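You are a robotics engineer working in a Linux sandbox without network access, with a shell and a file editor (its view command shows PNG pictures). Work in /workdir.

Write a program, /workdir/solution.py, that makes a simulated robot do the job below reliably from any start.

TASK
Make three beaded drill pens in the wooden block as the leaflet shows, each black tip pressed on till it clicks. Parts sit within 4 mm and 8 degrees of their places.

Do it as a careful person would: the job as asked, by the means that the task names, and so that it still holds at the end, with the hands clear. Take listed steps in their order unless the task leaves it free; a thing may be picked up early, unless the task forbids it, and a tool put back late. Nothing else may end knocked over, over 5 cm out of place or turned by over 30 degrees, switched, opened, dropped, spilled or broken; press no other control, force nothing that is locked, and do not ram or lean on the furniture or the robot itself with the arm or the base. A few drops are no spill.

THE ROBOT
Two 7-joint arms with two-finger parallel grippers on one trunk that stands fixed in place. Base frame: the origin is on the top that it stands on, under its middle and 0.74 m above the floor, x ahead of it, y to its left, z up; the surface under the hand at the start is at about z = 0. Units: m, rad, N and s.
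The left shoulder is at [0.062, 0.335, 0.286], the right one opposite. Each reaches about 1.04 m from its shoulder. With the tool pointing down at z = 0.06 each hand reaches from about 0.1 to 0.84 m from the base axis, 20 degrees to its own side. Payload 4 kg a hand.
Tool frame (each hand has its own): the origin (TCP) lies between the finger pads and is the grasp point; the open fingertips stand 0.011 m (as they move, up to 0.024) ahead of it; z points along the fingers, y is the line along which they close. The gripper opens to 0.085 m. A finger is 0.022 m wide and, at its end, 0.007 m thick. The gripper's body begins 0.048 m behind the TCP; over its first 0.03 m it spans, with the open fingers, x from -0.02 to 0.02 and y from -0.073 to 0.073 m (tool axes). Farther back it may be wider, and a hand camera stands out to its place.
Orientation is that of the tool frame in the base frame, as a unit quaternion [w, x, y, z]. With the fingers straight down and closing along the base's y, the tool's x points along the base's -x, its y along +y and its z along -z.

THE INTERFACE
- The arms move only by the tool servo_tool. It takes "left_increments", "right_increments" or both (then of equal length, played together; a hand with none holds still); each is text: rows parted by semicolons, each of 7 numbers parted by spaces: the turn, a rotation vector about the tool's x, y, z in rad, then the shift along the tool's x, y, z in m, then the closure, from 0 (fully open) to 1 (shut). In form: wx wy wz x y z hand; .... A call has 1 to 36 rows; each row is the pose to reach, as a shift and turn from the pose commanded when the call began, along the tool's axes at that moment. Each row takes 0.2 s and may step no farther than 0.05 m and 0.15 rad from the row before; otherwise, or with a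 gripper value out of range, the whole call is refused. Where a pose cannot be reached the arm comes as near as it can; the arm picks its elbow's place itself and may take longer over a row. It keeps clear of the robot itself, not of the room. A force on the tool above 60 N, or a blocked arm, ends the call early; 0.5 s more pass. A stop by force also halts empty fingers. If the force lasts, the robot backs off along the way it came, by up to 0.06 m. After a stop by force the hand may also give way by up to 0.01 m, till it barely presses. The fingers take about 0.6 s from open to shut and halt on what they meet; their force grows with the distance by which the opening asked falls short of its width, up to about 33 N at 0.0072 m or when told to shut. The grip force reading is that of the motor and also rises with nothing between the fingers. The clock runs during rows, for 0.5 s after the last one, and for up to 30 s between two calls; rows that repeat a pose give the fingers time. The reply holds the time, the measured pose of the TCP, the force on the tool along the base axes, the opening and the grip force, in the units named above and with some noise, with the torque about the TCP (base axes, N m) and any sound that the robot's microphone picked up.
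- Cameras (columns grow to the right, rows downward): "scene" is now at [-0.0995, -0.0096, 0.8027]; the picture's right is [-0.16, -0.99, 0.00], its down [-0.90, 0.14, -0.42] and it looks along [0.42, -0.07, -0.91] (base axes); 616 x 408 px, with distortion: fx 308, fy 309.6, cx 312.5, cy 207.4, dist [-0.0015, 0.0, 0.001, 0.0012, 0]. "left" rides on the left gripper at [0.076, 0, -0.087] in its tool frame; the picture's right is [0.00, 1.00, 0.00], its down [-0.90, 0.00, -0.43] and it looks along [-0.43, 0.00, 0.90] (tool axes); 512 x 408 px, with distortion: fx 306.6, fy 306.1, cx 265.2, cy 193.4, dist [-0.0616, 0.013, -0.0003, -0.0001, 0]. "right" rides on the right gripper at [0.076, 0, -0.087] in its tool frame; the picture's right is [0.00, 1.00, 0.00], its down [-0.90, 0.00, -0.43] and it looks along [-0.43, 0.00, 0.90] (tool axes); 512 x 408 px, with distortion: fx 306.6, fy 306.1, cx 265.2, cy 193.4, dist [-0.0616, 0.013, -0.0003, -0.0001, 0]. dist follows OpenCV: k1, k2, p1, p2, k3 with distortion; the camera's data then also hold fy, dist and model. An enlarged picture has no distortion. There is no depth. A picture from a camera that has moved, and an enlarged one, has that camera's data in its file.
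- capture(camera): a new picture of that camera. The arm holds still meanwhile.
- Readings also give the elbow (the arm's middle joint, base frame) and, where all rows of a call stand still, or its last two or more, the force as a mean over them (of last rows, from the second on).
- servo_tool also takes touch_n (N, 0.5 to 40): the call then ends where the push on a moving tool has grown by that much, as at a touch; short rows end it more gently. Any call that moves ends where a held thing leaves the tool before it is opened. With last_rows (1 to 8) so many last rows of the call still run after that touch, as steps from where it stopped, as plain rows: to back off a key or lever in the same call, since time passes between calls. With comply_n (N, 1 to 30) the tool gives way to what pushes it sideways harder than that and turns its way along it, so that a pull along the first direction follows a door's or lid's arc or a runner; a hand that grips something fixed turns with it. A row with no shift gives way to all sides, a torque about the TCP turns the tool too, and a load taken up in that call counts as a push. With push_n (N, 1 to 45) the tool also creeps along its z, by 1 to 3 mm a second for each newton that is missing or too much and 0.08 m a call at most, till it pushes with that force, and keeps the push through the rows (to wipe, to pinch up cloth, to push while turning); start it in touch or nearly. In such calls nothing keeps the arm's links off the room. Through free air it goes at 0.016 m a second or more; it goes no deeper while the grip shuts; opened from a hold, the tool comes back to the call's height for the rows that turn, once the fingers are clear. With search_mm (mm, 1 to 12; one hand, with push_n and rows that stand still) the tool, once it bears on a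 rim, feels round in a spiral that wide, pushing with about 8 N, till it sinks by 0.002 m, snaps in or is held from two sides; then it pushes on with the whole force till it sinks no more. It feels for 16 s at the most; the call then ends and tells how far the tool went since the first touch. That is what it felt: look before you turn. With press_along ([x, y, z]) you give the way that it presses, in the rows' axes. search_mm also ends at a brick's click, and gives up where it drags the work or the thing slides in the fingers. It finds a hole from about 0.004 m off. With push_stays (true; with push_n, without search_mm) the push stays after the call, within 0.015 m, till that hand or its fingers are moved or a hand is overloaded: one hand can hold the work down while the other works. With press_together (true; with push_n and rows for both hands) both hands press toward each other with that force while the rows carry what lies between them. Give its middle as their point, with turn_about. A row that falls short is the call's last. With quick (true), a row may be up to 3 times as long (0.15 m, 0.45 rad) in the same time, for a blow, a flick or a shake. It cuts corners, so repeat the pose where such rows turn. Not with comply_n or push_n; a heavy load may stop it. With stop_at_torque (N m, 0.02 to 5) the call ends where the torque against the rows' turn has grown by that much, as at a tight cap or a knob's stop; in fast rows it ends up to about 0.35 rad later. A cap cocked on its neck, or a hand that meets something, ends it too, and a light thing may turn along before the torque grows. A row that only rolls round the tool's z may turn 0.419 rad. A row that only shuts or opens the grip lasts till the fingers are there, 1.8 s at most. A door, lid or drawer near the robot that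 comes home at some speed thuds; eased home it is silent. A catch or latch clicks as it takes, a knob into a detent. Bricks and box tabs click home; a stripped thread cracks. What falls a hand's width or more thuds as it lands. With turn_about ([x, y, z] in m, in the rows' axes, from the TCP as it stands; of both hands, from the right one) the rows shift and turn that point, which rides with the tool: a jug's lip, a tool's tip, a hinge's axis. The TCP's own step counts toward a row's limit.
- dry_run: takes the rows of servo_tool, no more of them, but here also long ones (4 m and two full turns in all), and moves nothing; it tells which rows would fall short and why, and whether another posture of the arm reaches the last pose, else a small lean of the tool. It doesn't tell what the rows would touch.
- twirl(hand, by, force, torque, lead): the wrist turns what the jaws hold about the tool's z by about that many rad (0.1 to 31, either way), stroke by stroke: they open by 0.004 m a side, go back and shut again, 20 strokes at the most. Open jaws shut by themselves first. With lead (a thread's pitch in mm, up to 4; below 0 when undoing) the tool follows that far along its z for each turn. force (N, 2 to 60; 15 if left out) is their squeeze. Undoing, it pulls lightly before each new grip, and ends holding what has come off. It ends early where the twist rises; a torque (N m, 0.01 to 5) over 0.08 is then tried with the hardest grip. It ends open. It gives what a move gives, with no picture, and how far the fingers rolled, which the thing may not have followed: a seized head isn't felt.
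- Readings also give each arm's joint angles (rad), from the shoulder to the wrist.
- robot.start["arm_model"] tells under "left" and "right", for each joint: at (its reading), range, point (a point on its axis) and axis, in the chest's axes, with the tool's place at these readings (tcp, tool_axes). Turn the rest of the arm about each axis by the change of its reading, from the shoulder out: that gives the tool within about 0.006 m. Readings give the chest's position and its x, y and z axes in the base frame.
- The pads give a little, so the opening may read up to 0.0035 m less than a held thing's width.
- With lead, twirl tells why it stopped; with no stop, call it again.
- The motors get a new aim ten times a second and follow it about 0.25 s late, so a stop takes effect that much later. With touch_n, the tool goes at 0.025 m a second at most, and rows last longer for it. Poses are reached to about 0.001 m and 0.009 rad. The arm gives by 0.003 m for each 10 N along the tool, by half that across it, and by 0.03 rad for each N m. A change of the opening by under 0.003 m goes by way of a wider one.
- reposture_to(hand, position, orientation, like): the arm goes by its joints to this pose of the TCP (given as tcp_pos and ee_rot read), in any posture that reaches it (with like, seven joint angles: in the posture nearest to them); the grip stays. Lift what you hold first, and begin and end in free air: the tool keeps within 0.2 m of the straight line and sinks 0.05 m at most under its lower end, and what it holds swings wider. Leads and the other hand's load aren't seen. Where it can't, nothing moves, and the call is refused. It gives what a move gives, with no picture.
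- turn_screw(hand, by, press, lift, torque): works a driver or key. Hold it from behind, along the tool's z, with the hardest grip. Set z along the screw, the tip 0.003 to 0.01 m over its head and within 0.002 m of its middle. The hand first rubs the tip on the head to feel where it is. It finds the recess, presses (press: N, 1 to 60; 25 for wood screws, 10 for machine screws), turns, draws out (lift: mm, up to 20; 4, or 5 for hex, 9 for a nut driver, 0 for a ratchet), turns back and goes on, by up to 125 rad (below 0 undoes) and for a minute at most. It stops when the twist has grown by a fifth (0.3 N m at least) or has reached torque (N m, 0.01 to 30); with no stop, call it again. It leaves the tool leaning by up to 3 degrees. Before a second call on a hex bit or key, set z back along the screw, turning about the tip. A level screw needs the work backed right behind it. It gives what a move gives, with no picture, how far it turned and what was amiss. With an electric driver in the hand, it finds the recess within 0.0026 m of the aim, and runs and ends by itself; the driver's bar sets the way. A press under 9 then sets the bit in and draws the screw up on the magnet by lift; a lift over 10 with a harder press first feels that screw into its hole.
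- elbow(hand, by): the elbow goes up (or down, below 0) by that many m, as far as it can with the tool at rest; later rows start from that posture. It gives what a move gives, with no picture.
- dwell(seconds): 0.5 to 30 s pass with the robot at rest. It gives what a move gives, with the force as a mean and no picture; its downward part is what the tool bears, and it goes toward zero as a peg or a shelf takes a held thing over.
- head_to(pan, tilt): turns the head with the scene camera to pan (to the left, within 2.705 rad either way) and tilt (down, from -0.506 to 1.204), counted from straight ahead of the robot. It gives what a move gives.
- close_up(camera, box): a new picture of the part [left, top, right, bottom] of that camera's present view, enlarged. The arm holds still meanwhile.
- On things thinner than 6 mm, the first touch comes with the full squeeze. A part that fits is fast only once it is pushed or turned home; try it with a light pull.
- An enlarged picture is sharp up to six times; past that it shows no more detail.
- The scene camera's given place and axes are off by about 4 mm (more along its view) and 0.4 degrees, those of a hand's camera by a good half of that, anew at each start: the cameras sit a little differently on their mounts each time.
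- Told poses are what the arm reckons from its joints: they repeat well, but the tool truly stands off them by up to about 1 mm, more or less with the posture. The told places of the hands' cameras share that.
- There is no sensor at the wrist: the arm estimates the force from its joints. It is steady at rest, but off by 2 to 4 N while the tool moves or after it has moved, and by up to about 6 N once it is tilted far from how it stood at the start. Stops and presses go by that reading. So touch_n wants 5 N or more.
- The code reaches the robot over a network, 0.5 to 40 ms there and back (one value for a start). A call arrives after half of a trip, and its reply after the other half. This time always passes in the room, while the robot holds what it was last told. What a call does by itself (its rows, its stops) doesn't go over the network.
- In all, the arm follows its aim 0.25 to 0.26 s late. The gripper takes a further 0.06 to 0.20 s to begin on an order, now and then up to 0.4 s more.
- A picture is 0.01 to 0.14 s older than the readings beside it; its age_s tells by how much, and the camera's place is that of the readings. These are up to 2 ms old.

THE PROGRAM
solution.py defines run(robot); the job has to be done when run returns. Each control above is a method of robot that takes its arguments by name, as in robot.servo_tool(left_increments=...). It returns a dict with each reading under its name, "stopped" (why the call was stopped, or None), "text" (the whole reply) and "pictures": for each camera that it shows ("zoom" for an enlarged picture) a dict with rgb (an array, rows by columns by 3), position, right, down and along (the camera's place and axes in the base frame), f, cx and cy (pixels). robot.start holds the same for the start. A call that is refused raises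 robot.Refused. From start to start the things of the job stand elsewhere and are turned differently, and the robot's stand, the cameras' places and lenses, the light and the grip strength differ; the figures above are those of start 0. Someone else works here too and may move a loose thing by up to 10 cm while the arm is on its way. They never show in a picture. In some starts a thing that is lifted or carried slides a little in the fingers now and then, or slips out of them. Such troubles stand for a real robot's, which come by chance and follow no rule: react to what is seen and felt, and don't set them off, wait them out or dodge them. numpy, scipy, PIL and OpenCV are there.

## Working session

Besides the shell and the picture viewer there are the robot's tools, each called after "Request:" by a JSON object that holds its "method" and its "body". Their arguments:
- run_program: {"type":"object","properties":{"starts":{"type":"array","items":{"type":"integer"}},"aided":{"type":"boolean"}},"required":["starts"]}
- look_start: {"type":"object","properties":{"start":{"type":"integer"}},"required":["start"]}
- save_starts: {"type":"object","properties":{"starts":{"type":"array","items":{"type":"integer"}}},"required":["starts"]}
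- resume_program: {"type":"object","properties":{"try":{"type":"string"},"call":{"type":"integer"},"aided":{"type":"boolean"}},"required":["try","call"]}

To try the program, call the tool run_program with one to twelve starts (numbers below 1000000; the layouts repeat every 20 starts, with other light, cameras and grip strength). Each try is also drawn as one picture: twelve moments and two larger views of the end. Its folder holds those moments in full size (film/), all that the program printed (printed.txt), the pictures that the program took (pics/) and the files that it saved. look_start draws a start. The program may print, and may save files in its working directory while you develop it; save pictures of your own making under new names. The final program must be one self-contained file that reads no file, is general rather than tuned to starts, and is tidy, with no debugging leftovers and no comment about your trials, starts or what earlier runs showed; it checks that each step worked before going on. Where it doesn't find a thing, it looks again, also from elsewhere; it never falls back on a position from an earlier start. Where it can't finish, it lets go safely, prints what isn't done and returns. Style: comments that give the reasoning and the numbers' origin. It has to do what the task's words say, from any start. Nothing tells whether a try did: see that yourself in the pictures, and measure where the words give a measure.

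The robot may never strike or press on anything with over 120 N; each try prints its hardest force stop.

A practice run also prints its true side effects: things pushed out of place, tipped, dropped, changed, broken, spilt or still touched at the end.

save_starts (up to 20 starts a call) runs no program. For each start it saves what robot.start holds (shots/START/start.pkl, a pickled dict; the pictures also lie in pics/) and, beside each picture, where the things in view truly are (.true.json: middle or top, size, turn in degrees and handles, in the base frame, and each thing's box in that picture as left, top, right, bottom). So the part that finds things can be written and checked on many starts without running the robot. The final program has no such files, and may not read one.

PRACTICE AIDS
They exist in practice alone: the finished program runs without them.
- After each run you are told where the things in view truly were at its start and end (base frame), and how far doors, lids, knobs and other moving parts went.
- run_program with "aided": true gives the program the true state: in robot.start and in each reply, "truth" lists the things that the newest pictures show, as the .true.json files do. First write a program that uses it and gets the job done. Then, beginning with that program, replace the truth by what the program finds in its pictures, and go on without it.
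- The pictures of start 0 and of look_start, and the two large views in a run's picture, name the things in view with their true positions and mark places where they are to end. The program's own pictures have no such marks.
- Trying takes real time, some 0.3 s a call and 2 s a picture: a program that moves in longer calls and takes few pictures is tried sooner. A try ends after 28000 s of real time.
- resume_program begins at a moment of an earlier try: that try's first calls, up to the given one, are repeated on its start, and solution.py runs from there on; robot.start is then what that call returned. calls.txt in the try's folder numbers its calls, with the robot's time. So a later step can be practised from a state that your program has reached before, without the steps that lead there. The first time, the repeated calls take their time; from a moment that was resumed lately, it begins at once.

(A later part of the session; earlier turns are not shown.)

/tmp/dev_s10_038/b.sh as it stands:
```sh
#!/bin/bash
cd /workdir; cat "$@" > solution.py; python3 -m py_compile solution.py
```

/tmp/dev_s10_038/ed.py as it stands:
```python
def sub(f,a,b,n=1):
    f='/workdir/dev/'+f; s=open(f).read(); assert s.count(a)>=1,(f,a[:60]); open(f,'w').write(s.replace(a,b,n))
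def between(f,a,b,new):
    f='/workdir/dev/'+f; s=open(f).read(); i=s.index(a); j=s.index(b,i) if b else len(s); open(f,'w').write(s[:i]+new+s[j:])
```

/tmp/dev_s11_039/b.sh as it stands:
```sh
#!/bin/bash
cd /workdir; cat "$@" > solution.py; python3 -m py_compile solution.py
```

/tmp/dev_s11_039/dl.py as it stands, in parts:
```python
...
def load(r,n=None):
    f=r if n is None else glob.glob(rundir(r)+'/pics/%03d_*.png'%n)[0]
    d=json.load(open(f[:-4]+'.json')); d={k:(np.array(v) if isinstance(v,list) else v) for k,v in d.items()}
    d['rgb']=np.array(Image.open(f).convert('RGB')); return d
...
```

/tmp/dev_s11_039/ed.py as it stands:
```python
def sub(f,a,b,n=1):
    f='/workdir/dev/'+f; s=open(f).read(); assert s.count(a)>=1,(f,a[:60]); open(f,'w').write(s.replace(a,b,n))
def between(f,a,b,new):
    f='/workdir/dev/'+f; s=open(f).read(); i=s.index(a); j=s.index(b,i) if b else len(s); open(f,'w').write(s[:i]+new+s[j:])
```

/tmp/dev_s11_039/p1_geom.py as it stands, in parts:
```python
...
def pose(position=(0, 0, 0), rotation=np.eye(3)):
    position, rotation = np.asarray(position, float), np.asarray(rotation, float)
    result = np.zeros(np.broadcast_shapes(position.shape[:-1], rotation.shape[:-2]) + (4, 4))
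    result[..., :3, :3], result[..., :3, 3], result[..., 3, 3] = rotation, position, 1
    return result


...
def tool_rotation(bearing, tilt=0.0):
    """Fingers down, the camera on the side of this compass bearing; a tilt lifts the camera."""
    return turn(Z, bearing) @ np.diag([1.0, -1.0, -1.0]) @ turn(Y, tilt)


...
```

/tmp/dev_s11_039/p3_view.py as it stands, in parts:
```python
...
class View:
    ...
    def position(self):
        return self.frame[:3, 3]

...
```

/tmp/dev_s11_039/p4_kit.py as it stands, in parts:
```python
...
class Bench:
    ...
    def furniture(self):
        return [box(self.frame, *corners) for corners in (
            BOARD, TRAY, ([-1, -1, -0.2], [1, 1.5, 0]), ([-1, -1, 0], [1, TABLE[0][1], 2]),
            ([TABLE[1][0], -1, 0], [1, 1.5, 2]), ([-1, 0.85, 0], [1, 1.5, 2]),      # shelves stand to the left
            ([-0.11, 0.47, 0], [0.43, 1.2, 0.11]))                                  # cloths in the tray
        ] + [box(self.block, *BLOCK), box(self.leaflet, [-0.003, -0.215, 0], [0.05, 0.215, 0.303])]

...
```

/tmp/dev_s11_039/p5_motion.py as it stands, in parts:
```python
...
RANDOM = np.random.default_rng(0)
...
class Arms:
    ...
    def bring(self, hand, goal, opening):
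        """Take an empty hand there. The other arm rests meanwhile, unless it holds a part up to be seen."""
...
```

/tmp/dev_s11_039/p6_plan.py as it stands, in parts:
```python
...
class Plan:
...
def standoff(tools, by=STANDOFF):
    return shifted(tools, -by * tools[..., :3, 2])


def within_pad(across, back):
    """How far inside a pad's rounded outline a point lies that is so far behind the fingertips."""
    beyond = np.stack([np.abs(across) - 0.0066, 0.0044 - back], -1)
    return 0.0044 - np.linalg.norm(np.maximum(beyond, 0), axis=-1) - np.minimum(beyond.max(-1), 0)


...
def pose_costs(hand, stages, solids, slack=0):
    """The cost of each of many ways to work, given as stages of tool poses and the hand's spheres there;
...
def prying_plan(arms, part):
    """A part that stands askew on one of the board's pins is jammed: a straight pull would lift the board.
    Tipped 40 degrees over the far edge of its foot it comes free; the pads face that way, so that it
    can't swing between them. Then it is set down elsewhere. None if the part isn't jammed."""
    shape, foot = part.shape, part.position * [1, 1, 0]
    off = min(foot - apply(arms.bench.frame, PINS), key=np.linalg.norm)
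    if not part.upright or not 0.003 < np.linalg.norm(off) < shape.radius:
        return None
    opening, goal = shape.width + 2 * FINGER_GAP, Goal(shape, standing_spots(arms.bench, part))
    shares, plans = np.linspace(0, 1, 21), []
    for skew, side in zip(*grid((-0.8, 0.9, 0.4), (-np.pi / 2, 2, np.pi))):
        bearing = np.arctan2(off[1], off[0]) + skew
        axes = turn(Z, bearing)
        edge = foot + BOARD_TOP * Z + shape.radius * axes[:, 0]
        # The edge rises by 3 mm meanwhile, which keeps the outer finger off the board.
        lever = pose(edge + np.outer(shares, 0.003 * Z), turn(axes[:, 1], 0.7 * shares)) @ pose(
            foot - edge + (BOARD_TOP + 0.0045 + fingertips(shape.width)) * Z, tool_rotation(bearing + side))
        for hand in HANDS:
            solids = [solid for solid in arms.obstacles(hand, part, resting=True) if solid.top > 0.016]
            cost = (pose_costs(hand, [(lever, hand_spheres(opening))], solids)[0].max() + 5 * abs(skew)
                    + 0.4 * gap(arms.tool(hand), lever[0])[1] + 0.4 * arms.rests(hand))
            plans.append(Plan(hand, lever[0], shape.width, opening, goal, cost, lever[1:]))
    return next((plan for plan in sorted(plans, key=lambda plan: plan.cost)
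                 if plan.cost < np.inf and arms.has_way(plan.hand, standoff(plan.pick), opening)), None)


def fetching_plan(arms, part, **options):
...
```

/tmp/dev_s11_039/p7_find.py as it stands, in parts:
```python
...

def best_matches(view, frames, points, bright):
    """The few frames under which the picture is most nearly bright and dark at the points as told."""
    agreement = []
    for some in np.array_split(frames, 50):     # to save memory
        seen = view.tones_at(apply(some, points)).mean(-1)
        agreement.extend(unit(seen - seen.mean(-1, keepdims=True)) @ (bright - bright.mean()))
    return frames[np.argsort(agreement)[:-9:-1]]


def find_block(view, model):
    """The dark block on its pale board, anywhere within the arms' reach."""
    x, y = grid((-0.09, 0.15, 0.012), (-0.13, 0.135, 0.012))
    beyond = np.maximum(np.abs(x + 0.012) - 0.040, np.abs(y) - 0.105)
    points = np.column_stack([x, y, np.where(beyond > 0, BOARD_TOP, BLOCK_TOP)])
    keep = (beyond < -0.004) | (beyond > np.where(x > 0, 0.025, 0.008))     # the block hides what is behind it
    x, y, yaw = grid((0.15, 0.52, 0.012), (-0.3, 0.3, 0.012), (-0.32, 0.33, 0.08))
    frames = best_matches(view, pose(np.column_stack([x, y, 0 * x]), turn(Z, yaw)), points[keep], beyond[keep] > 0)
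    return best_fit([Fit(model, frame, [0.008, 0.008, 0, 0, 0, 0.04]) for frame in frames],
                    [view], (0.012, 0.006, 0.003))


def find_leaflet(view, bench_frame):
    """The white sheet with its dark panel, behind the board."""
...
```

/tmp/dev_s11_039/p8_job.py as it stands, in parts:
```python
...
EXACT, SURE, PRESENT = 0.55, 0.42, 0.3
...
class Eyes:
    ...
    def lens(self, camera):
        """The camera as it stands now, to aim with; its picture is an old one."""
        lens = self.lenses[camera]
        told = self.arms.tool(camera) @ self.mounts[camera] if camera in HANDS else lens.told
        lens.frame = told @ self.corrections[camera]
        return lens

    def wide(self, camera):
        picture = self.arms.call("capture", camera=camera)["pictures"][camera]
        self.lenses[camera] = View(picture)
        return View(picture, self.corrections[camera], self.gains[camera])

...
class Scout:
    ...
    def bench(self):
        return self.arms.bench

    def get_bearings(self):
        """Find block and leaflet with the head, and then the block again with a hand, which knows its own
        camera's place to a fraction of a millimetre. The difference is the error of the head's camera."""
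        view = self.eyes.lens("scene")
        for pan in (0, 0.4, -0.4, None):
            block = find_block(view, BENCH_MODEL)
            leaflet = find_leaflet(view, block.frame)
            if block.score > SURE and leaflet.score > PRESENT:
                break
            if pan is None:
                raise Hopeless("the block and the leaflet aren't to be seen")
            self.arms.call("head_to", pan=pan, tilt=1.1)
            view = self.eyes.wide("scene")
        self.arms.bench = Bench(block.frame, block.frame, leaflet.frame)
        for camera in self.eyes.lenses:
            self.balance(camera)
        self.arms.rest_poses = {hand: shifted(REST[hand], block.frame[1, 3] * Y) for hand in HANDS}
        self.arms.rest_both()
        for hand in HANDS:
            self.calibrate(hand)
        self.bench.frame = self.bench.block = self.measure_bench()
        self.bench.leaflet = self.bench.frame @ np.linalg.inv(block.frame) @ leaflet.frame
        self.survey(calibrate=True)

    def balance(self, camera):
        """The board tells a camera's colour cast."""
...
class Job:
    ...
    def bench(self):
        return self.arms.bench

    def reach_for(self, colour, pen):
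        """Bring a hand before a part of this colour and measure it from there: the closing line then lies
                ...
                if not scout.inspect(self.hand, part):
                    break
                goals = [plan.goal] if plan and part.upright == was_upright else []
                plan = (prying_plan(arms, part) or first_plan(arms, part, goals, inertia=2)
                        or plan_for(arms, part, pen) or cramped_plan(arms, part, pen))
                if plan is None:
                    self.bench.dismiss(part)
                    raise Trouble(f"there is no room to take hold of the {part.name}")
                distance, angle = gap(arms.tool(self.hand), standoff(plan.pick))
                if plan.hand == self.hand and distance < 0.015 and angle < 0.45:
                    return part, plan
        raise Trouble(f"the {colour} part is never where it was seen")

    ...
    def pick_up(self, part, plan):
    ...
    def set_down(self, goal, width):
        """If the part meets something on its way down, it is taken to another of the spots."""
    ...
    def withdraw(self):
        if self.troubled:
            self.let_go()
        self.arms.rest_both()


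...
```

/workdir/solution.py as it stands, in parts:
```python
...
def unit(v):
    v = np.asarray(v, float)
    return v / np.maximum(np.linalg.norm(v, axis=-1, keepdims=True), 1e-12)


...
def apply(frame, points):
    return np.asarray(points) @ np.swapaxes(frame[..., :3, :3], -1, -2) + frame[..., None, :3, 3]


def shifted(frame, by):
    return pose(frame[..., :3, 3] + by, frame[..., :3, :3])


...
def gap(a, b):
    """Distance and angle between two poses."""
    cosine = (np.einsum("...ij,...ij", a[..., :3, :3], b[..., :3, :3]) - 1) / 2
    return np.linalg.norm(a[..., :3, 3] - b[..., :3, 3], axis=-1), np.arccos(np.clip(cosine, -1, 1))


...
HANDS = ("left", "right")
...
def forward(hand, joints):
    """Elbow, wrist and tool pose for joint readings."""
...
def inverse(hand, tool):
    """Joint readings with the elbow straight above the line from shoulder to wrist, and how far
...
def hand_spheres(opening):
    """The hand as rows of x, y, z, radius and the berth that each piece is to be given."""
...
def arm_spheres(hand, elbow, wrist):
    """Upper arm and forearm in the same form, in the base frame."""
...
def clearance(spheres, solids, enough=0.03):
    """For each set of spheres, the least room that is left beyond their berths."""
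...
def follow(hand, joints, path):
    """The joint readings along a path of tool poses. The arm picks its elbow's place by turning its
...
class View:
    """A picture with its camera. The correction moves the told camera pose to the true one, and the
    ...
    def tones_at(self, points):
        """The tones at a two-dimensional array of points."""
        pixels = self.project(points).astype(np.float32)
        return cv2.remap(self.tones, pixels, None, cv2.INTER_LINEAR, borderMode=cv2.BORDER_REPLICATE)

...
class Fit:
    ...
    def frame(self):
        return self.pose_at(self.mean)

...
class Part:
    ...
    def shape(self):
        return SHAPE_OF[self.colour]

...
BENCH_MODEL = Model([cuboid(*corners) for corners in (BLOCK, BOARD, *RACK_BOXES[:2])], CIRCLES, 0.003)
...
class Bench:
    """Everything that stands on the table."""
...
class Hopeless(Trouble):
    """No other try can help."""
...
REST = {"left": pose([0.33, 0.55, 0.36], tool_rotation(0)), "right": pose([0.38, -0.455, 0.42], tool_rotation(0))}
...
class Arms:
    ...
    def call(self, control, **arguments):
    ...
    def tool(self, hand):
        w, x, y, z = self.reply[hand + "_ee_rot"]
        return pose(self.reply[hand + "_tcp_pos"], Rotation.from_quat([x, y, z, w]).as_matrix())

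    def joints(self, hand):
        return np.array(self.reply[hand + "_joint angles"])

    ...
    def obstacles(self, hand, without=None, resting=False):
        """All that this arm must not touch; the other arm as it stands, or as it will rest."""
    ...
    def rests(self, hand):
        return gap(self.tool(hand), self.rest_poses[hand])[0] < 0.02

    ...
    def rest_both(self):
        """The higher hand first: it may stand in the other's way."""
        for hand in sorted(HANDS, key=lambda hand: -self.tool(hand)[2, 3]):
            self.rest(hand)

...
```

```bash
cd /workdir; python - <<'E'
import sys; sys.path.insert(0,'dev')
from ed import *
between('p7_find.py','def best_matches','def find_block','''def best_matches(view, frames, points, bright):
    """The few frames under which the picture is most nearly bright and dark at the points as told. They
    are taken from three separate places, since the block and the leaflet's dark panel look much alike."""
    agreement, chosen = [], []
    for some in np.array_split(frames, 50):     # to save memory
        seen = view.tones_at(apply(some, points)).mean(-1)
        agreement.extend(unit(seen - seen.mean(-1, keepdims=True)) @ (bright - bright.mean()))
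    ranked = frames[np.argsort(agreement)[::-1]]
    for _ in range(3):
        near = np.linalg.norm((ranked - ranked[0])[:, :3, 3], axis=-1) < 0.08
        chosen += list(ranked[near][:8])
        ranked = ranked[~near]
    return chosen


''')
between('p8_job.py','    def get_bearings','        for hand in HANDS:\n            self.calibrate','''    def make_out(self, name, finder, enough):
        """The finder's fit to the newest pictures, the head's first. Till one scores enough, the head turns
        and looks again."""
        for pan in (0, 0.4, -0.4, None):
            for camera in ("scene", *HANDS):
                fit = finder(self.eyes.lens(camera))
                if fit.score > enough:
                    return fit
            if pan is None:
                raise Hopeless(f"the {name} isn't to be seen")
            self.arms.call("head_to", pan=pan, tilt=1.1)
            self.eyes.wide("scene")

    def get_bearings(self):
        """Find block and leaflet with the head, and then the block again with a hand, which knows its own
        camera's place to a fraction of a millimetre. The difference is the error of the head's camera."""
        block = self.make_out("block", lambda view: find_block(view, BENCH_MODEL), SURE)
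        # Till the hands rest they may hide the leaflet. A guess will do that long: they stay well before it.
        self.arms.bench = Bench(block.frame, block.frame, find_leaflet(self.eyes.lens("scene"), block.frame).frame)
        for camera in self.eyes.lenses:
            self.balance(camera)
        self.arms.rest_poses = {hand: shifted(REST[hand], block.frame[1, 3] * Y) for hand in HANDS}
        self.arms.rest_both()
        for camera in self.eyes.lenses:
            self.eyes.wide(camera)
        leaflet = self.make_out("leaflet", lambda view: find_leaflet(view, block.frame), PRESENT)
        self.bench.leaflet = leaflet.frame
''')
between('p6_plan.py','        for hand in HANDS:\n            solids = [solid for solid in arms.obstacles(hand, part, resting=True) if solid.top','    return next((plan for plan in sorted(plans, key','''        for hand in HANDS:
            solids = [solid for solid in arms.obstacles(hand, part, resting=True) if solid.top > 0.016]
            cost = (pose_costs(hand, [(lever, hand_spheres(opening))], solids)[0].max() + 5 * abs(skew)
                    + 0.4 * gap(arms.tool(hand), lever[0])[1] + 0.4 * arms.rests(hand))
            # The wrist swings by 0.2 m, and the elbow wanders as far from the posture that it begins in.
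            posture = arms.joints(hand) if is_before(arms.tool(hand), lever[0]) else inverse(hand, lever[0])[0]
            if clearance(arm_spheres(hand, *forward(hand, follow(hand, posture, lever))[:2]), solids).min() > 0:
                plans.append(Plan(hand, lever[0], shape.width, opening, goal, cost, lever[1:]))
''')
sub('p6_plan.py','def within_pad(','''def is_before(tool, pick):
    """Whether the hand stands so near the standoff that it can go straight in."""
    distance, angle = gap(tool, standoff(pick))
    return distance < 0.015 and angle < 0.45


def within_pad(''')
sub('p8_job.py','''                distance, angle = gap(arms.tool(self.hand), standoff(plan.pick))
                if plan.hand == self.hand and distance < 0.015 and angle < 0.45:
''','''                if plan.hand == self.hand and is_before(arms.tool(self.hand), plan.pick):
''')
E
dev/b.sh dev/p[0-8]*.py; cat > /tmp/b2.py <<'E'
import sys,glob,json,pickle,time,numpy as np
sys.path.insert(0,'/workdir')
from solution import *
from PIL import Image
np.set_printoptions(precision=3,suppress=True,linewidth=200)
def pic(base):
    d=json.load(open(base+'.json')); d['rgb']=np.array(Image.open(base+'.png').convert('RGB')); return d
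W=pickle.load(open('/tmp/worlds.pkl','rb'))
if sys.argv[1]=='start':
  for r in [f'shots/{n}' for n in range(1000,1020)]+sorted(glob.glob('runs/03[89]_*')):
    n=int(r.split('/')[1].split('start')[-1]); F,L,_=W[n%20]; out=[]
    for c in ('scene','left','right'):
        v=View(pic(r+'/pics/000_'+c)); t=time.time(); bl=find_block(v,BENCH_MODEL); lf=find_leaflet(v,F)
        out.append('%s B %.2f %3.0f L %.2f %3.0f'%(c[0],bl.score,gap(bl.frame,F)[0]*1e3,lf.score,gap(lf.frame,L)[0]*1e3))
    print(n,' | '.join(out),'%.1fs'%(time.time()-t),flush=True)
else:
  for r in sorted(glob.glob('runs/03[489]_*')):
    n=int(r.split('start')[-1]); F,L,_=W[n%20]
    fs=sorted(glob.glob(r+'/pics/*_scene.png'),key=lambda f:int(f.split('/')[-1].split('_')[0])); out=[]
    for f in [f for f in fs[1:] if int(f.split('/')[-1].split('_')[0])<60]:
        v=View(pic(f[:-4])); bl=find_block(v,BENCH_MODEL); lf=find_leaflet(v,bl.frame)
        out.append('%s B %.2f %3.0f L %.2f %3.0f'%(f.split('/')[-1][:3],bl.score,gap(bl.frame,F)[0]*1e3,lf.score,gap(F@np.linalg.inv(bl.frame)@lf.frame,L)[0]*1e3))
    print(n,' | '.join(out),flush=True)
E
export OMP_NUM_THREADS=1 OPENBLAS_NUM_THREADS=1; python /tmp/b2.py start > /tmp/b2a.txt 2>&1 & python /tmp/b2.py rest > /tmp/b2b.txt 2>&1; wait; cat /tmp/b2a.txt /tmp/b2b.txt
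```

```text
1000 s B 0.61   4 L 0.51   3 | l B 0.75   6 L 0.50   0 | r B 0.58  79 L 0.67   1 1.7s
1001 s B 0.61   2 L 0.56   2 | l B 0.67   2 L 0.53   4 | r B 0.54 302 L 0.75   6 1.6s
1002 s B 0.48  11 L 0.47  12 | l B 0.37 493 L 0.66   5 | r B 0.53 280 L 0.69   4 1.4s
1003 s B 0.60   8 L 0.45  14 | l B 0.75   4 L 0.52   6 | r B 0.51 311 L 0.80   3 1.8s
1004 s B 0.58   8 L 0.54  11 | l B 0.67   1 L 0.66   6 | r B 0.24 268 L 0.60   8 1.7s
1005 s B 0.55   7 L 0.51   8 | l B 0.86   0 L 0.65   3 | r B 0.50  59 L 0.49  21 1.6s
1006 s B 0.56  11 L 0.50  13 | l B 0.26 248 L 0.72 116 | r B 0.36 111 L 0.63   7 1.6s
1007 s B 0.60   6 L 0.50   8 | l B 0.64   4 L 0.80   9 | r B 0.61   2 L 0.69   6 1.9s
1008 s B 0.56   8 L 0.57   4 | l B 0.60   4 L 0.44   9 | r B 0.50  68 L 0.77   9 1.7s
1009 s B 0.65   7 L 0.50   4 | l B 0.77   2 L 0.71   1 | r B 0.31 185 L 0.31  36 1.8s
1010 s B 0.61   5 L 0.56   8 | l B 0.81   4 L 0.57   9 | r B 0.60  71 L 0.19 245 1.6s
1011 s B 0.59   6 L 0.56  12 | l B 0.68   4 L 0.61   6 | r B 0.72   2 L 0.82   6 1.7s
1012 s B 0.60   3 L 0.50   3 | l B 0.70   3 L 0.65   9 | r B 0.81   2 L 0.82   6 1.8s
1013 s B 0.58   8 L 0.53   9 | l B 0.71   1 L 0.53   5 | r B 0.79   1 L 0.26  47 1.6s
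1014 s B 0.60   5 L 0.53  10 | l B 0.62   3 L 0.60  11 | r B 0.62  34 L 0.81   5 1.8s
1015 s B 0.54   6 L 0.48   7 | l B 0.83   2 L 0.51   3 | r B 0.63  47 L 0.71   5 1.2s
1016 s B 0.58   9 L 0.45  12 | l B 0.61   2 L 0.74   5 | r B 0.71   4 L 0.82   4 1.6s
1017 s B 0.61   2 L 0.57   1 | l B 0.39 290 L 0.72   7 | r B 0.49  52 L 0.26 111 1.4s
1018 s B 0.57   7 L 0.46   9 | l B 0.31 313 L 0.57  10 | r B 0.16 233 L 0.75   7 1.4s
1019 s B 0.60  10 L 0.50  12 | l B 0.64   5 L 0.46 331 | r B 0.66  92 L 0.78   5 1.7s
120 s B 0.54   7 L 0.43   5 | l B 0.79   1 L 0.59   5 | r B 0.81   2 L 0.40 121 1.6s
121 s B 0.62   2 L 0.52   4 | l B 0.33 335 L 0.58   5 | r B 0.50 343 L 0.85   3 1.7s
122 s B 0.58   7 L 0.43   5 | l B 0.33 470 L 0.58   7 | r B 0.53 282 L 0.82   3 1.3s
123 s B 0.58   3 L 0.46   1 | l B 0.77   2 L 0.51   2 | r B 0.70   4 L 0.82   7 1.2s
124 s B 0.54   4 L 0.59   8 | l B 0.66   2 L 0.76   5 | r B 0.87   1 L 0.82   5 1.7s
125 s B 0.62   4 L 0.56   1 | l B 0.78   4 L 0.54   7 | r B 0.76   2 L 0.62   2 1.2s
126 s B 0.59   4 L 0.50   4 | l B 0.27 452 L 0.67 266 | r B 0.44 296 L 0.61   4 1.8s
127 s B 0.56   1 L 0.54   4 | l B 0.23  42 L 0.63   6 | r B 0.78   7 L 0.80   6 1.2s
128 s B 0.57   2 L 0.59   5 | l B 0.48 138 L 0.70  11 | r B 0.57  51 L 0.47 120 1.2s
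129 s B 0.56  10 L 0.42  29 | l B 0.79   1 L 0.56   3 | r B 0.33  75 L 0.35 126 1.1s
130 s B 0.61   2 L 0.48   2 | l B 0.79   3 L 0.59   7 | r B 0.85   9 L 0.05 116 1.1s
131 s B 0.58   8 L 0.57  13 | l B 0.72   3 L 0.63   5 | r B 0.54  83 L 0.83   8 1.7s
132 s B 0.59   1 L 0.53   1 | l B 0.71   3 L 0.64   3 | r B 0.50  71 L 0.68   4 1.2s
133 s B 0.58   9 L 0.50  11 | l B 0.67   3 L 0.61   8 | r B 0.83   3 L 0.24  39 1.1s
134 s B 0.56   5 L 0.53   8 | l B 0.21 244 L 0.64  10 | r B 0.55   4 L 0.75  12 1.2s
135 s B 0.57  15 L 0.53  19 | l B 0.81  95 L 0.62   5 | r B 0.86   2 L 0.83   9 1.7s
136 s B 0.55  12 L 0.45  18 | l B 0.82   4 L 0.70   2 | r B 0.59  91 L 0.83   8 1.3s
137 s B 0.57  10 L 0.40  15 | l B 0.77   3 L 0.53   7 | r B 0.79   4 L 0.56   0 1.7s
138 s B 0.58   5 L 0.49   6 | l B 0.34 473 L 0.68  16 | r B 0.64 107 L 0.55   7 1.7s
139 s B 0.61   3 L 0.40   4 | l B 0.23  92 L 0.81   2 | r B 0.56  62 L 0.49 106 1.8s
140 s B 0.61   4 L 0.43  11 | l B 0.53   0 L 0.58   2 | r B 0.51  65 L 0.78   1 1.9s
141 s B 0.54   6 L 0.55   5 | l B 0.56 226 L 0.72   8 | r B 0.63 105 L 0.83   3 1.7s
142 s B 0.58   7 L 0.47   6 | l B 0.36 469 L 0.74   3 | r B 0.35 310 L 0.83   4 1.6s
143 s B 0.56   7 L 0.43  10 | l B 0.00 135 L 0.56   6 | r B 0.71   4 L 0.82   1 1.8s
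101 021 B 0.58   5 L 0.48   1
102 031 B 0.57   4 L 0.51   2
103 029 B 0.62   7 L 0.52   9
104 027 B 0.58   5 L 0.48   1
106 024 B 0.54   7 L 0.49   4
112 021 B 0.52   7 L 0.58   2
113 029 B 0.63   3 L 0.58   4
115 019 B 0.51  13 L 0.51   3
116 021 B 0.61   8 L 0.64   1
118 026 B 0.54   3 L 0.48   3
119 030 B 0.55   8 L 0.47   7
51 021 B 0.59   6 L 0.63   3
120 027 B 0.58   6 L 0.50   7
121 025 B 0.62   2 L 0.58   1
122 002 B 0.57   7 L 0.46   5 | 004 B 0.58   7 L 0.45   3 | 006 B 0.58   7 L 0.44   1 | 031 B 0.58   6 L 0.50   5
123 025 B 0.58   3 L 0.50   4
124 026 B 0.54   6 L 0.65   4
125 031 B 0.62   3 L 0.61   3
126 030 B 0.59   4 L 0.54   6
127 024 B 0.57   1 L 0.64   2
128 023 B 0.57   3 L 0.60   2
129 021 B 0.56  10 L 0.48  20
130 027 B 0.60   2 L 0.48   3
131 029 B 0.58   7 L 0.67   5
132 021 B 0.59   1 L 0.50   2
133 021 B 0.59   9 L 0.50   2
134 021 B 0.57   5 L 0.59   4
135 026 B 0.57  15 L 0.56   6
136 024 B 0.56  13 L 0.48   8
137 027 B 0.57  11 L 0.49   1
138 027 B 0.59   5 L 0.51   2
139 002 B 0.60   3 L 0.38   1 | 004 B 0.60   1 L 0.41   2 | 006 B 0.61   3 L 0.41   2
140 030 B 0.61   3 L 0.47  10
141 025 B 0.56   6 L 0.63   2
142 002 B 0.62   7 L 0.53   4 | 004 B 0.59   8 L 0.47   3 | 006 B 0.58   9 L 0.47   2 | 027 B 0.59   8 L 0.56   2
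143 024 B 0.57   7 L 0.47   5
```

```bash
cd /workdir; python - <<'E'
import sys; sys.path.insert(0,'dev')
from ed import *
between('p8_job.py','    def make_out','    def get_bearings','''    def make_out(self, name, finder, enough):
        """The finder's fit to the head's newest picture. Till that scores enough, the head turns and looks again."""
        for pan in (0, 0.4, -0.4, None):
            fit = finder(self.eyes.lens("scene"))
            if fit.score > enough:
                return fit
            if pan is None:
                raise Hopeless(f"the {name} isn't to be seen")
            self.arms.call("head_to", pan=pan, tilt=1.1)
            self.eyes.wide("scene")

''')
sub('p8_job.py','''        for camera in self.eyes.lenses:
            self.eyes.wide(camera)
        leaflet =''','''        self.eyes.wide("scene")
        leaflet =''')
E
cat > dev/x_pry.py <<'E'

# ---- development harness: start-up, the prying move, and the elbow control ----
def run(robot):
    job = Job(robot); arms = job.arms
    job.scout.get_bearings(); b = job.bench
    print('bench', b.frame[:2, 3].round(3), 'leaflet', b.leaflet[:2, 3].round(3), 'loose', len(b.loose))
    def room(h):
        e, w, _ = forward(h, arms.joints(h)); e0 = forward(h, inverse(h, arms.tool(h))[0])[0]
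        return 'room %.0f off %.0f' % (1e3 * clearance(arm_spheres(h, e[None], w[None]), b.furniture(), 0.2)[0], 1e3 * np.linalg.norm(e - e0))
    jam = [p for p in b.loose if p.colour == 'black' and np.hypot(*(p.position[:2] - [0.325, -0.072])) < 0.01]
    if jam:
        # come from above pen 1, as in a whole job
        arms.bring('right', pose([0.27, 0.23, 0.19], tool_rotation(float(RANDOM.choice([1.5, -1.5])))), 0.03) if int(arms.tool('left')[0, 3] * 1e5) % 3 else None
        for p in b.loose:
            if p.colour == 'black' and p is not jam[0]: p.score = 0.0
        jam[0].score = 0.9
        part, plan = job.reach_for('black', 0)
        print('plan', plan.hand, 'lever', len(plan.lever), 'cost %.1f' % plan.cost, room(plan.hand))
        if len(plan.lever):
            e = forward(plan.hand, follow(plan.hand, arms.joints(plan.hand), plan.lever))[0][-1]
        job.pick_up(part, plan); print('lifted', room(plan.hand), 'elbow', np.round(arms.reply[plan.hand + '_elbow'], 3), 'foretold', len(plan.lever) and e.round(3))
        h = plan.hand; t = arms.tool(h)
        for by in (0.1, 0.1):
            try:
                r = arms.call('elbow', hand=h, by=by); print('elbow', r['stopped'], room(h), 'tool moved %.1f' % (1e3 * gap(t, arms.tool(h))[0]), np.round(r[h + '_elbow'], 3), r['clock'])
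            except Trouble as e: print(e)
        if plan.goal.pen is None: job.set_down(plan.goal, plan.width)
        else: job.troubled = True
    job.withdraw()
E
dev/b.sh dev/p[0-8]*.py dev/x_pry.py && python -c "import solution"
```

```text
(no output)
```

Request:
{"method": "run_program", "body": {"starts": [139,142,122,102,82,62]}}

```text
start 139: the program ran to its end; ended at 40 s after 34 calls; force stops 0; side effects: none; picture: runs/041_start139/film.png
truly, at the start (base frame, m): silver pen barrel middle [0.286, 0.375, 0.034], turned 90.0 degrees; lilac pen grip middle [0.147, 0.138, 0.017], turned -68.0 degrees; red bead middle [0.516, 0.087, 0.009], turned -114.0 degrees; orange bead middle [0.159, -0.214, 0.007], turned -130.0 degrees; yellow bead middle [0.388, 0.18, 0.017], turned 166.0 degrees; silver pen barrel middle [0.286, 0.315, 0.034], turned 90.0 degrees; lilac pen grip middle [0.375, 0.305, 0.026], turned 92.0 degrees; green bead middle [0.332, -0.14, 0.017], turned -151.0 degrees; teal bead middle [0.189, 0.194, 0.007], turned -108.0 degrees; blue bead middle [0.2, 0.013, 0.008], turned 172.0 degrees; silver pen barrel middle [0.286, 0.255, 0.034], turned 90.0 degrees; lilac pen grip middle [0.202, 0.463, 0.017], turned -28.0 degrees; purple bead middle [0.233, -0.334, 0.008], turned -158.0 degrees; pink bead middle [0.167, 0.231, 0.007], turned -169.0 degrees; white bead middle [0.422, -0.264, 0.017], turned 14.0 degrees; black placer tip middle [0.155, -0.257, 0.012], turned 38.0 degrees
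truly, at the end (base frame, m): silver pen barrel middle [0.286, 0.375, 0.034], turned 90.0 degrees; lilac pen grip middle [0.147, 0.138, 0.017], turned -68.0 degrees; red bead middle [0.516, 0.087, 0.009], turned -114.0 degrees; orange bead middle [0.159, -0.214, 0.007], turned -130.0 degrees; yellow bead middle [0.388, 0.18, 0.017], turned 166.0 degrees; silver pen barrel middle [0.286, 0.315, 0.034], turned 90.0 degrees; lilac pen grip middle [0.375, 0.305, 0.026], turned 92.0 degrees; green bead middle [0.332, -0.14, 0.017], turned -151.0 degrees; teal bead middle [0.189, 0.194, 0.007], turned -108.0 degrees; blue bead middle [0.2, 0.013, 0.008], turned 172.0 degrees; silver pen barrel middle [0.286, 0.255, 0.034], turned 90.0 degrees; lilac pen grip middle [0.202, 0.463, 0.017], turned -28.0 degrees; purple bead middle [0.233, -0.334, 0.008], turned -158.0 degrees; pink bead middle [0.167, 0.231, 0.007], turned -169.0 degrees; white bead middle [0.422, -0.264, 0.017], turned 14.0 degrees; black placer tip middle [0.155, -0.257, 0.012], turned 38.0 degrees
bench [0.316 0.096] leaflet [0.561 0.125] loose 17

start 142: the program ran to its end; ended at 94 s after 65 calls; force stops 0; side effects: none; picture: runs/041_start142/film.png
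truly, at the start (base frame, m): silver pen barrel middle [0.236, 0.424, 0.034], turned 90.0 degrees; lilac pen grip middle [0.387, 0.416, 0.026], turned -131.0 degrees; red bead middle [0.383, 0.078, 0.017], turned -165.0 degrees; orange bead middle [0.33, 0.043, 0.016], turned -107.0 degrees; yellow bead middle [0.227, -0.105, 0.017], turned -46.0 degrees; silver pen barrel middle [0.237, 0.364, 0.034], turned 90.0 degrees; lilac pen grip middle [0.368, 0.296, 0.026], turned -59.0 degrees; green bead middle [0.402, 0.027, 0.017], turned 16.0 degrees; teal bead middle [0.409, -0.215, 0.016], turned 97.0 degrees; blue bead middle [0.14, -0.118, 0.008], turned -138.0 degrees; silver pen barrel middle [0.237, 0.304, 0.034], turned 90.0 degrees; lilac pen grip middle [0.328, 0.403, 0.026], turned -90.0 degrees; purple bead middle [0.371, 0.191, 0.017], turned 49.0 degrees; pink bead middle [0.127, 0.271, 0.007], turned 111.0 degrees; white bead middle [0.15, 0.057, 0.008], turned 45.0 degrees; black placer tip middle [0.175, -0.27, 0.012], turned -36.0 degrees
truly, at the end (base frame, m): silver pen barrel middle [0.238, 0.422, 0.034], turned 90.0 degrees; lilac pen grip middle [0.388, 0.415, 0.026], turned -130.0 degrees; red bead middle [0.387, 0.077, 0.017], turned -165.0 degrees; orange bead middle [0.334, 0.042, 0.016], turned -107.0 degrees; yellow bead middle [0.233, -0.107, 0.017], turned -45.0 degrees; silver pen barrel middle [0.238, 0.362, 0.034], turned 91.0 degrees; lilac pen grip middle [0.37, 0.295, 0.026], turned -59.0 degrees; green bead middle [0.406, 0.026, 0.017], turned 16.0 degrees; teal bead middle [0.416, -0.216, 0.016], turned 97.0 degrees; blue bead middle [0.14, -0.118, 0.008], turned -138.0 degrees; silver pen barrel middle [0.239, 0.302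, 0.034], turned 90.0 degrees; lilac pen grip middle [0.329, 0.402, 0.026], turned -90.0 degrees; purple bead middle [0.374, 0.19, 0.017], turned 50.0 degrees; pink bead middle [0.127, 0.271, 0.007], turned 111.0 degrees; white bead middle [0.15, 0.057, 0.008], turned 45.0 degrees; black placer tip middle [0.175, -0.27, 0.012], turned -36.0 degrees
bench [0.265 0.145] leaflet [0.462 0.065] loose 18
plan left lever 20 cost 0.5 room 200 off 2
lifted room 68 off 10 elbow [0.326 0.034 0.422] foretold [0.329 0.027 0.4  ]
elbow None room 68 off 10 tool moved 0.7 [0.326 0.034 0.422] 72.3
elbow None room 68 off 10 tool moved 0.6 [0.326 0.034 0.422] 73.1

start 122: the program crashed; ended at 88 s after 57 calls; force stops 0; side effects: none; picture: runs/041_start122/film.png
truly, at the start (base frame, m): silver pen barrel middle [0.236, 0.424, 0.034], turned 90.0 degrees; lilac pen grip middle [0.387, 0.416, 0.026], turned -131.0 degrees; red bead middle [0.383, 0.078, 0.017], turned -165.0 degrees; orange bead middle [0.33, 0.043, 0.016], turned -107.0 degrees; yellow bead middle [0.227, -0.105, 0.017], turned -46.0 degrees; silver pen barrel middle [0.237, 0.364, 0.034], turned 90.0 degrees; lilac pen grip middle [0.368, 0.296, 0.026], turned -59.0 degrees; green bead middle [0.402, 0.027, 0.017], turned 16.0 degrees; teal bead middle [0.409, -0.215, 0.016], turned 97.0 degrees; blue bead middle [0.14, -0.118, 0.008], turned -138.0 degrees; silver pen barrel middle [0.237, 0.304, 0.034], turned 90.0 degrees; lilac pen grip middle [0.328, 0.403, 0.026], turned -90.0 degrees; purple bead middle [0.371, 0.191, 0.017], turned 49.0 degrees; pink bead middle [0.127, 0.271, 0.007], turned 111.0 degrees; white bead middle [0.15, 0.057, 0.008], turned 45.0 degrees; black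 placer tip middle [0.175, -0.27, 0.012], turned -36.0 degrees
truly, at the end (base frame, m): silver pen barrel middle [0.237, 0.425, 0.034], turned 90.0 degrees; lilac pen grip middle [0.387, 0.417, 0.026], turned -130.0 degrees; red bead middle [0.384, 0.079, 0.017], turned -165.0 degrees; orange bead middle [0.331, 0.044, 0.016], turned -107.0 degrees; yellow bead middle [0.229, -0.104, 0.017], turned -45.0 degrees; silver pen barrel middle [0.237, 0.365, 0.034], turned 90.0 degrees; lilac pen grip middle [0.369, 0.297, 0.026], turned -59.0 degrees; green bead middle [0.404, 0.028, 0.017], turned 16.0 degrees; teal bead middle [0.411, -0.213, 0.016], turned 96.0 degrees; blue bead middle [0.14, -0.118, 0.008], turned -138.0 degrees; silver pen barrel middle [0.237, 0.305, 0.034], turned 90.0 degrees; lilac pen grip middle [0.328, 0.404, 0.026], turned -90.0 degrees; purple bead middle [0.372, 0.192, 0.017], turned 50.0 degrees; pink bead middle [0.127, 0.271, 0.007], turned 111.0 degrees; white bead middle [0.15, 0.057, 0.008], turned 45.0 degrees; black placer tip middle [0.175, -0.27, 0.012], turned -36.0 degrees
bench [0.266 0.145] leaflet [0.464 0.064] loose 18
plan left lever 20 cost 0.5 room 200 off 6
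Traceback (most recent call last):
  File "solution.py", line 2259, in run
    job.pick_up(part, plan); print('lifted', room(plan.hand), 'elbow', np.round(arms.reply[plan.hand + '_elbow'], 3), 'foretold', len(plan.lever) and e.round(3))
    ~~~~~~~~~~~^^^^^^^^^^^^
  File "solution.py", line 2016, in pick_up
    raise Trouble(f"lifting the {part.name}: {stopped}")
<run_path>.Trouble: lifting the black tip: stopped in row 4 (left hand): the held thing left the tool; the commanded pose is now the measured one

start 102: the program crashed; ended at 79 s after 48 calls; force stops 0; side effects: none; picture: runs/041_start102/film.png
truly, at the start (base frame, m): silver pen barrel middle [0.236, 0.424, 0.034], turned 90.0 degrees; lilac pen grip middle [0.387, 0.416, 0.026], turned -131.0 degrees; red bead middle [0.383, 0.078, 0.017], turned -165.0 degrees; orange bead middle [0.33, 0.043, 0.016], turned -107.0 degrees; yellow bead middle [0.227, -0.105, 0.017], turned -46.0 degrees; silver pen barrel middle [0.237, 0.364, 0.034], turned 90.0 degrees; lilac pen grip middle [0.368, 0.296, 0.026], turned -59.0 degrees; green bead middle [0.402, 0.027, 0.017], turned 16.0 degrees; teal bead middle [0.409, -0.215, 0.016], turned 97.0 degrees; blue bead middle [0.14, -0.118, 0.008], turned -138.0 degrees; silver pen barrel middle [0.237, 0.304, 0.034], turned 90.0 degrees; lilac pen grip middle [0.328, 0.403, 0.026], turned -90.0 degrees; purple bead middle [0.371, 0.191, 0.017], turned 49.0 degrees; pink bead middle [0.127, 0.271, 0.007], turned 111.0 degrees; white bead middle [0.15, 0.057, 0.008], turned 45.0 degrees; black placer tip middle [0.175, -0.27, 0.012], turned -36.0 degrees
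truly, at the end (base frame, m): silver pen barrel middle [0.237, 0.426, 0.034], turned 90.0 degrees; lilac pen grip middle [0.387, 0.418, 0.026], turned -130.0 degrees; red bead middle [0.385, 0.081, 0.017], turned -165.0 degrees; orange bead middle [0.332, 0.045, 0.016], turned -107.0 degrees; yellow bead middle [0.229, -0.103, 0.017], turned -45.0 degrees; silver pen barrel middle [0.237, 0.366, 0.034], turned 90.0 degrees; lilac pen grip middle [0.369, 0.298, 0.026], turned -59.0 degrees; green bead middle [0.404, 0.03, 0.017], turned 16.0 degrees; teal bead middle [0.412, -0.212, 0.016], turned 97.0 degrees; blue bead middle [0.14, -0.118, 0.008], turned -138.0 degrees; silver pen barrel middle [0.237, 0.306, 0.034], turned 90.0 degrees; lilac pen grip middle [0.328, 0.405, 0.026], turned -90.0 degrees; purple bead middle [0.372, 0.193, 0.017], turned 50.0 degrees; pink bead middle [0.127, 0.271, 0.007], turned 111.0 degrees; white bead middle [0.15, 0.057, 0.008], turned 45.0 degrees; black placer tip middle [0.175, -0.27, 0.012], turned -36.0 degrees
bench [0.265 0.145] leaflet [0.461 0.063] loose 18
plan left lever 20 cost 0.4 room 200 off 53
Traceback (most recent call last):
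  File "solution.py", line 2259, in run
    job.pick_up(part, plan); print('lifted', room(plan.hand), 'elbow', np.round(arms.reply[plan.hand + '_elbow'], 3), 'foretold', len(plan.lever) and e.round(3))
    ~~~~~~~~~~~^^^^^^^^^^^^
  File "solution.py", line 2016, in pick_up
    raise Trouble(f"lifting the {part.name}: {stopped}")
<run_path>.Trouble: lifting the black tip: stopped in row 4 (left hand): the held thing left the tool; the commanded pose is now the measured one

start 82: the program ran to its end; ended at 101 s after 69 calls; force stops 0; side effects: none; picture: runs/041_start82/film.png
truly, at the start (base frame, m): silver pen barrel middle [0.236, 0.424, 0.034], turned 90.0 degrees; lilac pen grip middle [0.387, 0.416, 0.026], turned -131.0 degrees; red bead middle [0.383, 0.078, 0.017], turned -165.0 degrees; orange bead middle [0.33, 0.043, 0.016], turned -107.0 degrees; yellow bead middle [0.227, -0.105, 0.017], turned -46.0 degrees; silver pen barrel middle [0.237, 0.364, 0.034], turned 90.0 degrees; lilac pen grip middle [0.368, 0.296, 0.026], turned -59.0 degrees; green bead middle [0.402, 0.027, 0.017], turned 16.0 degrees; teal bead middle [0.409, -0.215, 0.016], turned 97.0 degrees; blue bead middle [0.14, -0.118, 0.008], turned -138.0 degrees; silver pen barrel middle [0.237, 0.304, 0.034], turned 90.0 degrees; lilac pen grip middle [0.328, 0.403, 0.026], turned -90.0 degrees; purple bead middle [0.371, 0.191, 0.017], turned 49.0 degrees; pink bead middle [0.127, 0.271, 0.007], turned 111.0 degrees; white bead middle [0.15, 0.057, 0.008], turned 45.0 degrees; black placer tip middle [0.175, -0.27, 0.012], turned -36.0 degrees
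truly, at the end (base frame, m): silver pen barrel middle [0.237, 0.424, 0.034], turned 90.0 degrees; lilac pen grip middle [0.388, 0.416, 0.026], turned -130.0 degrees; red bead middle [0.386, 0.078, 0.017], turned -165.0 degrees; orange bead middle [0.333, 0.043, 0.016], turned -107.0 degrees; yellow bead middle [0.231, -0.106, 0.017], turned -45.0 degrees; silver pen barrel middle [0.238, 0.364, 0.034], turned 90.0 degrees; lilac pen grip middle [0.37, 0.296, 0.026], turned -59.0 degrees; green bead middle [0.405, 0.027, 0.017], turned 16.0 degrees; teal bead middle [0.414, -0.215, 0.016], turned 97.0 degrees; blue bead middle [0.14, -0.118, 0.008], turned -138.0 degrees; silver pen barrel middle [0.238, 0.304, 0.034], turned 90.0 degrees; lilac pen grip middle [0.329, 0.403, 0.026], turned -90.0 degrees; purple bead middle [0.373, 0.191, 0.017], turned 50.0 degrees; pink bead middle [0.127, 0.271, 0.007], turned 111.0 degrees; white bead middle [0.15, 0.057, 0.008], turned 45.0 degrees; black placer tip middle [0.175, -0.27, 0.012], turned -36.0 degrees
bench [0.265 0.146] leaflet [0.467 0.065] loose 18
plan left lever 20 cost 0.7 room 200 off 13
lifted room 91 off 7 elbow [0.315 0.021 0.416] foretold [0.314 0.013 0.395]
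elbow None room 91 off 7 tool moved 0.9 [0.315 0.021 0.416] 80.4
elbow None room 91 off 7 tool moved 0.8 [0.315 0.021 0.416] 81.2

start 62: the program crashed; ended at 91 s after 57 calls; force stops 0; side effects: none; picture: runs/041_start62/film.png
truly, at the start (base frame, m): silver pen barrel middle [0.236, 0.425, 0.034], turned 90.0 degrees; lilac pen grip middle [0.387, 0.416, 0.026], turned -130.0 degrees; red bead middle [0.383, 0.078, 0.017], turned -165.0 degrees; orange bead middle [0.33, 0.043, 0.016], turned -107.0 degrees; yellow bead middle [0.227, -0.105, 0.017], turned -46.0 degrees; silver pen barrel middle [0.236, 0.365, 0.034], turned 90.0 degrees; lilac pen grip middle [0.368, 0.296, 0.026], turned -59.0 degrees; green bead middle [0.402, 0.027, 0.017], turned 16.0 degrees; teal bead middle [0.409, -0.215, 0.016], turned 97.0 degrees; blue bead middle [0.14, -0.118, 0.008], turned -138.0 degrees; silver pen barrel middle [0.236, 0.305, 0.034], turned 90.0 degrees; lilac pen grip middle [0.328, 0.403, 0.026], turned -90.0 degrees; purple bead middle [0.371, 0.191, 0.017], turned 50.0 degrees; pink bead middle [0.127, 0.271, 0.007], turned 111.0 degrees; white bead middle [0.15, 0.057, 0.008], turned 45.0 degrees; black placer tip middle [0.175, -0.27, 0.012], turned -36.0 degrees
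truly, at the end (base frame, m): silver pen barrel middle [0.236, 0.425, 0.034], turned 90.0 degrees; lilac pen grip middle [0.387, 0.416, 0.026], turned -131.0 degrees; red bead middle [0.383, 0.08, 0.017], turned -165.0 degrees; orange bead middle [0.331, 0.045, 0.016], turned -107.0 degrees; yellow bead middle [0.228, -0.104, 0.017], turned -46.0 degrees; silver pen barrel middle [0.236, 0.365, 0.034], turned 90.0 degrees; lilac pen grip middle [0.367, 0.297, 0.026], turned -60.0 degrees; green bead middle [0.401, 0.028, 0.017], turned 16.0 degrees; teal bead middle [0.411, -0.213, 0.016], turned 97.0 degrees; blue bead middle [0.14, -0.118, 0.008], turned -138.0 degrees; silver pen barrel middle [0.236, 0.305, 0.034], turned 90.0 degrees; lilac pen grip middle [0.328, 0.404, 0.026], turned -90.0 degrees; purple bead middle [0.37, 0.192, 0.017], turned 49.0 degrees; pink bead middle [0.127, 0.271, 0.007], turned 111.0 degrees; white bead middle [0.15, 0.057, 0.008], turned 45.0 degrees; black placer tip middle [0.175, -0.27, 0.012], turned -36.0 degrees
bench [0.264 0.145] leaflet [0.46  0.064] loose 18
plan left lever 20 cost 0.2 room 200 off 5
Traceback (most recent call last):
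  File "solution.py", line 2259, in run
    job.pick_up(part, plan); print('lifted', room(plan.hand), 'elbow', np.round(arms.reply[plan.hand + '_elbow'], 3), 'foretold', len(plan.lever) and e.round(3))
    ~~~~~~~~~~~^^^^^^^^^^^^
  File "solution.py", line 2016, in pick_up
    raise Trouble(f"lifting the {part.name}: {stopped}")
<run_path>.Trouble: lifting the black tip: stopped in row 4 (left hand): the held thing left the tool; the commanded pose is now the measured one
```

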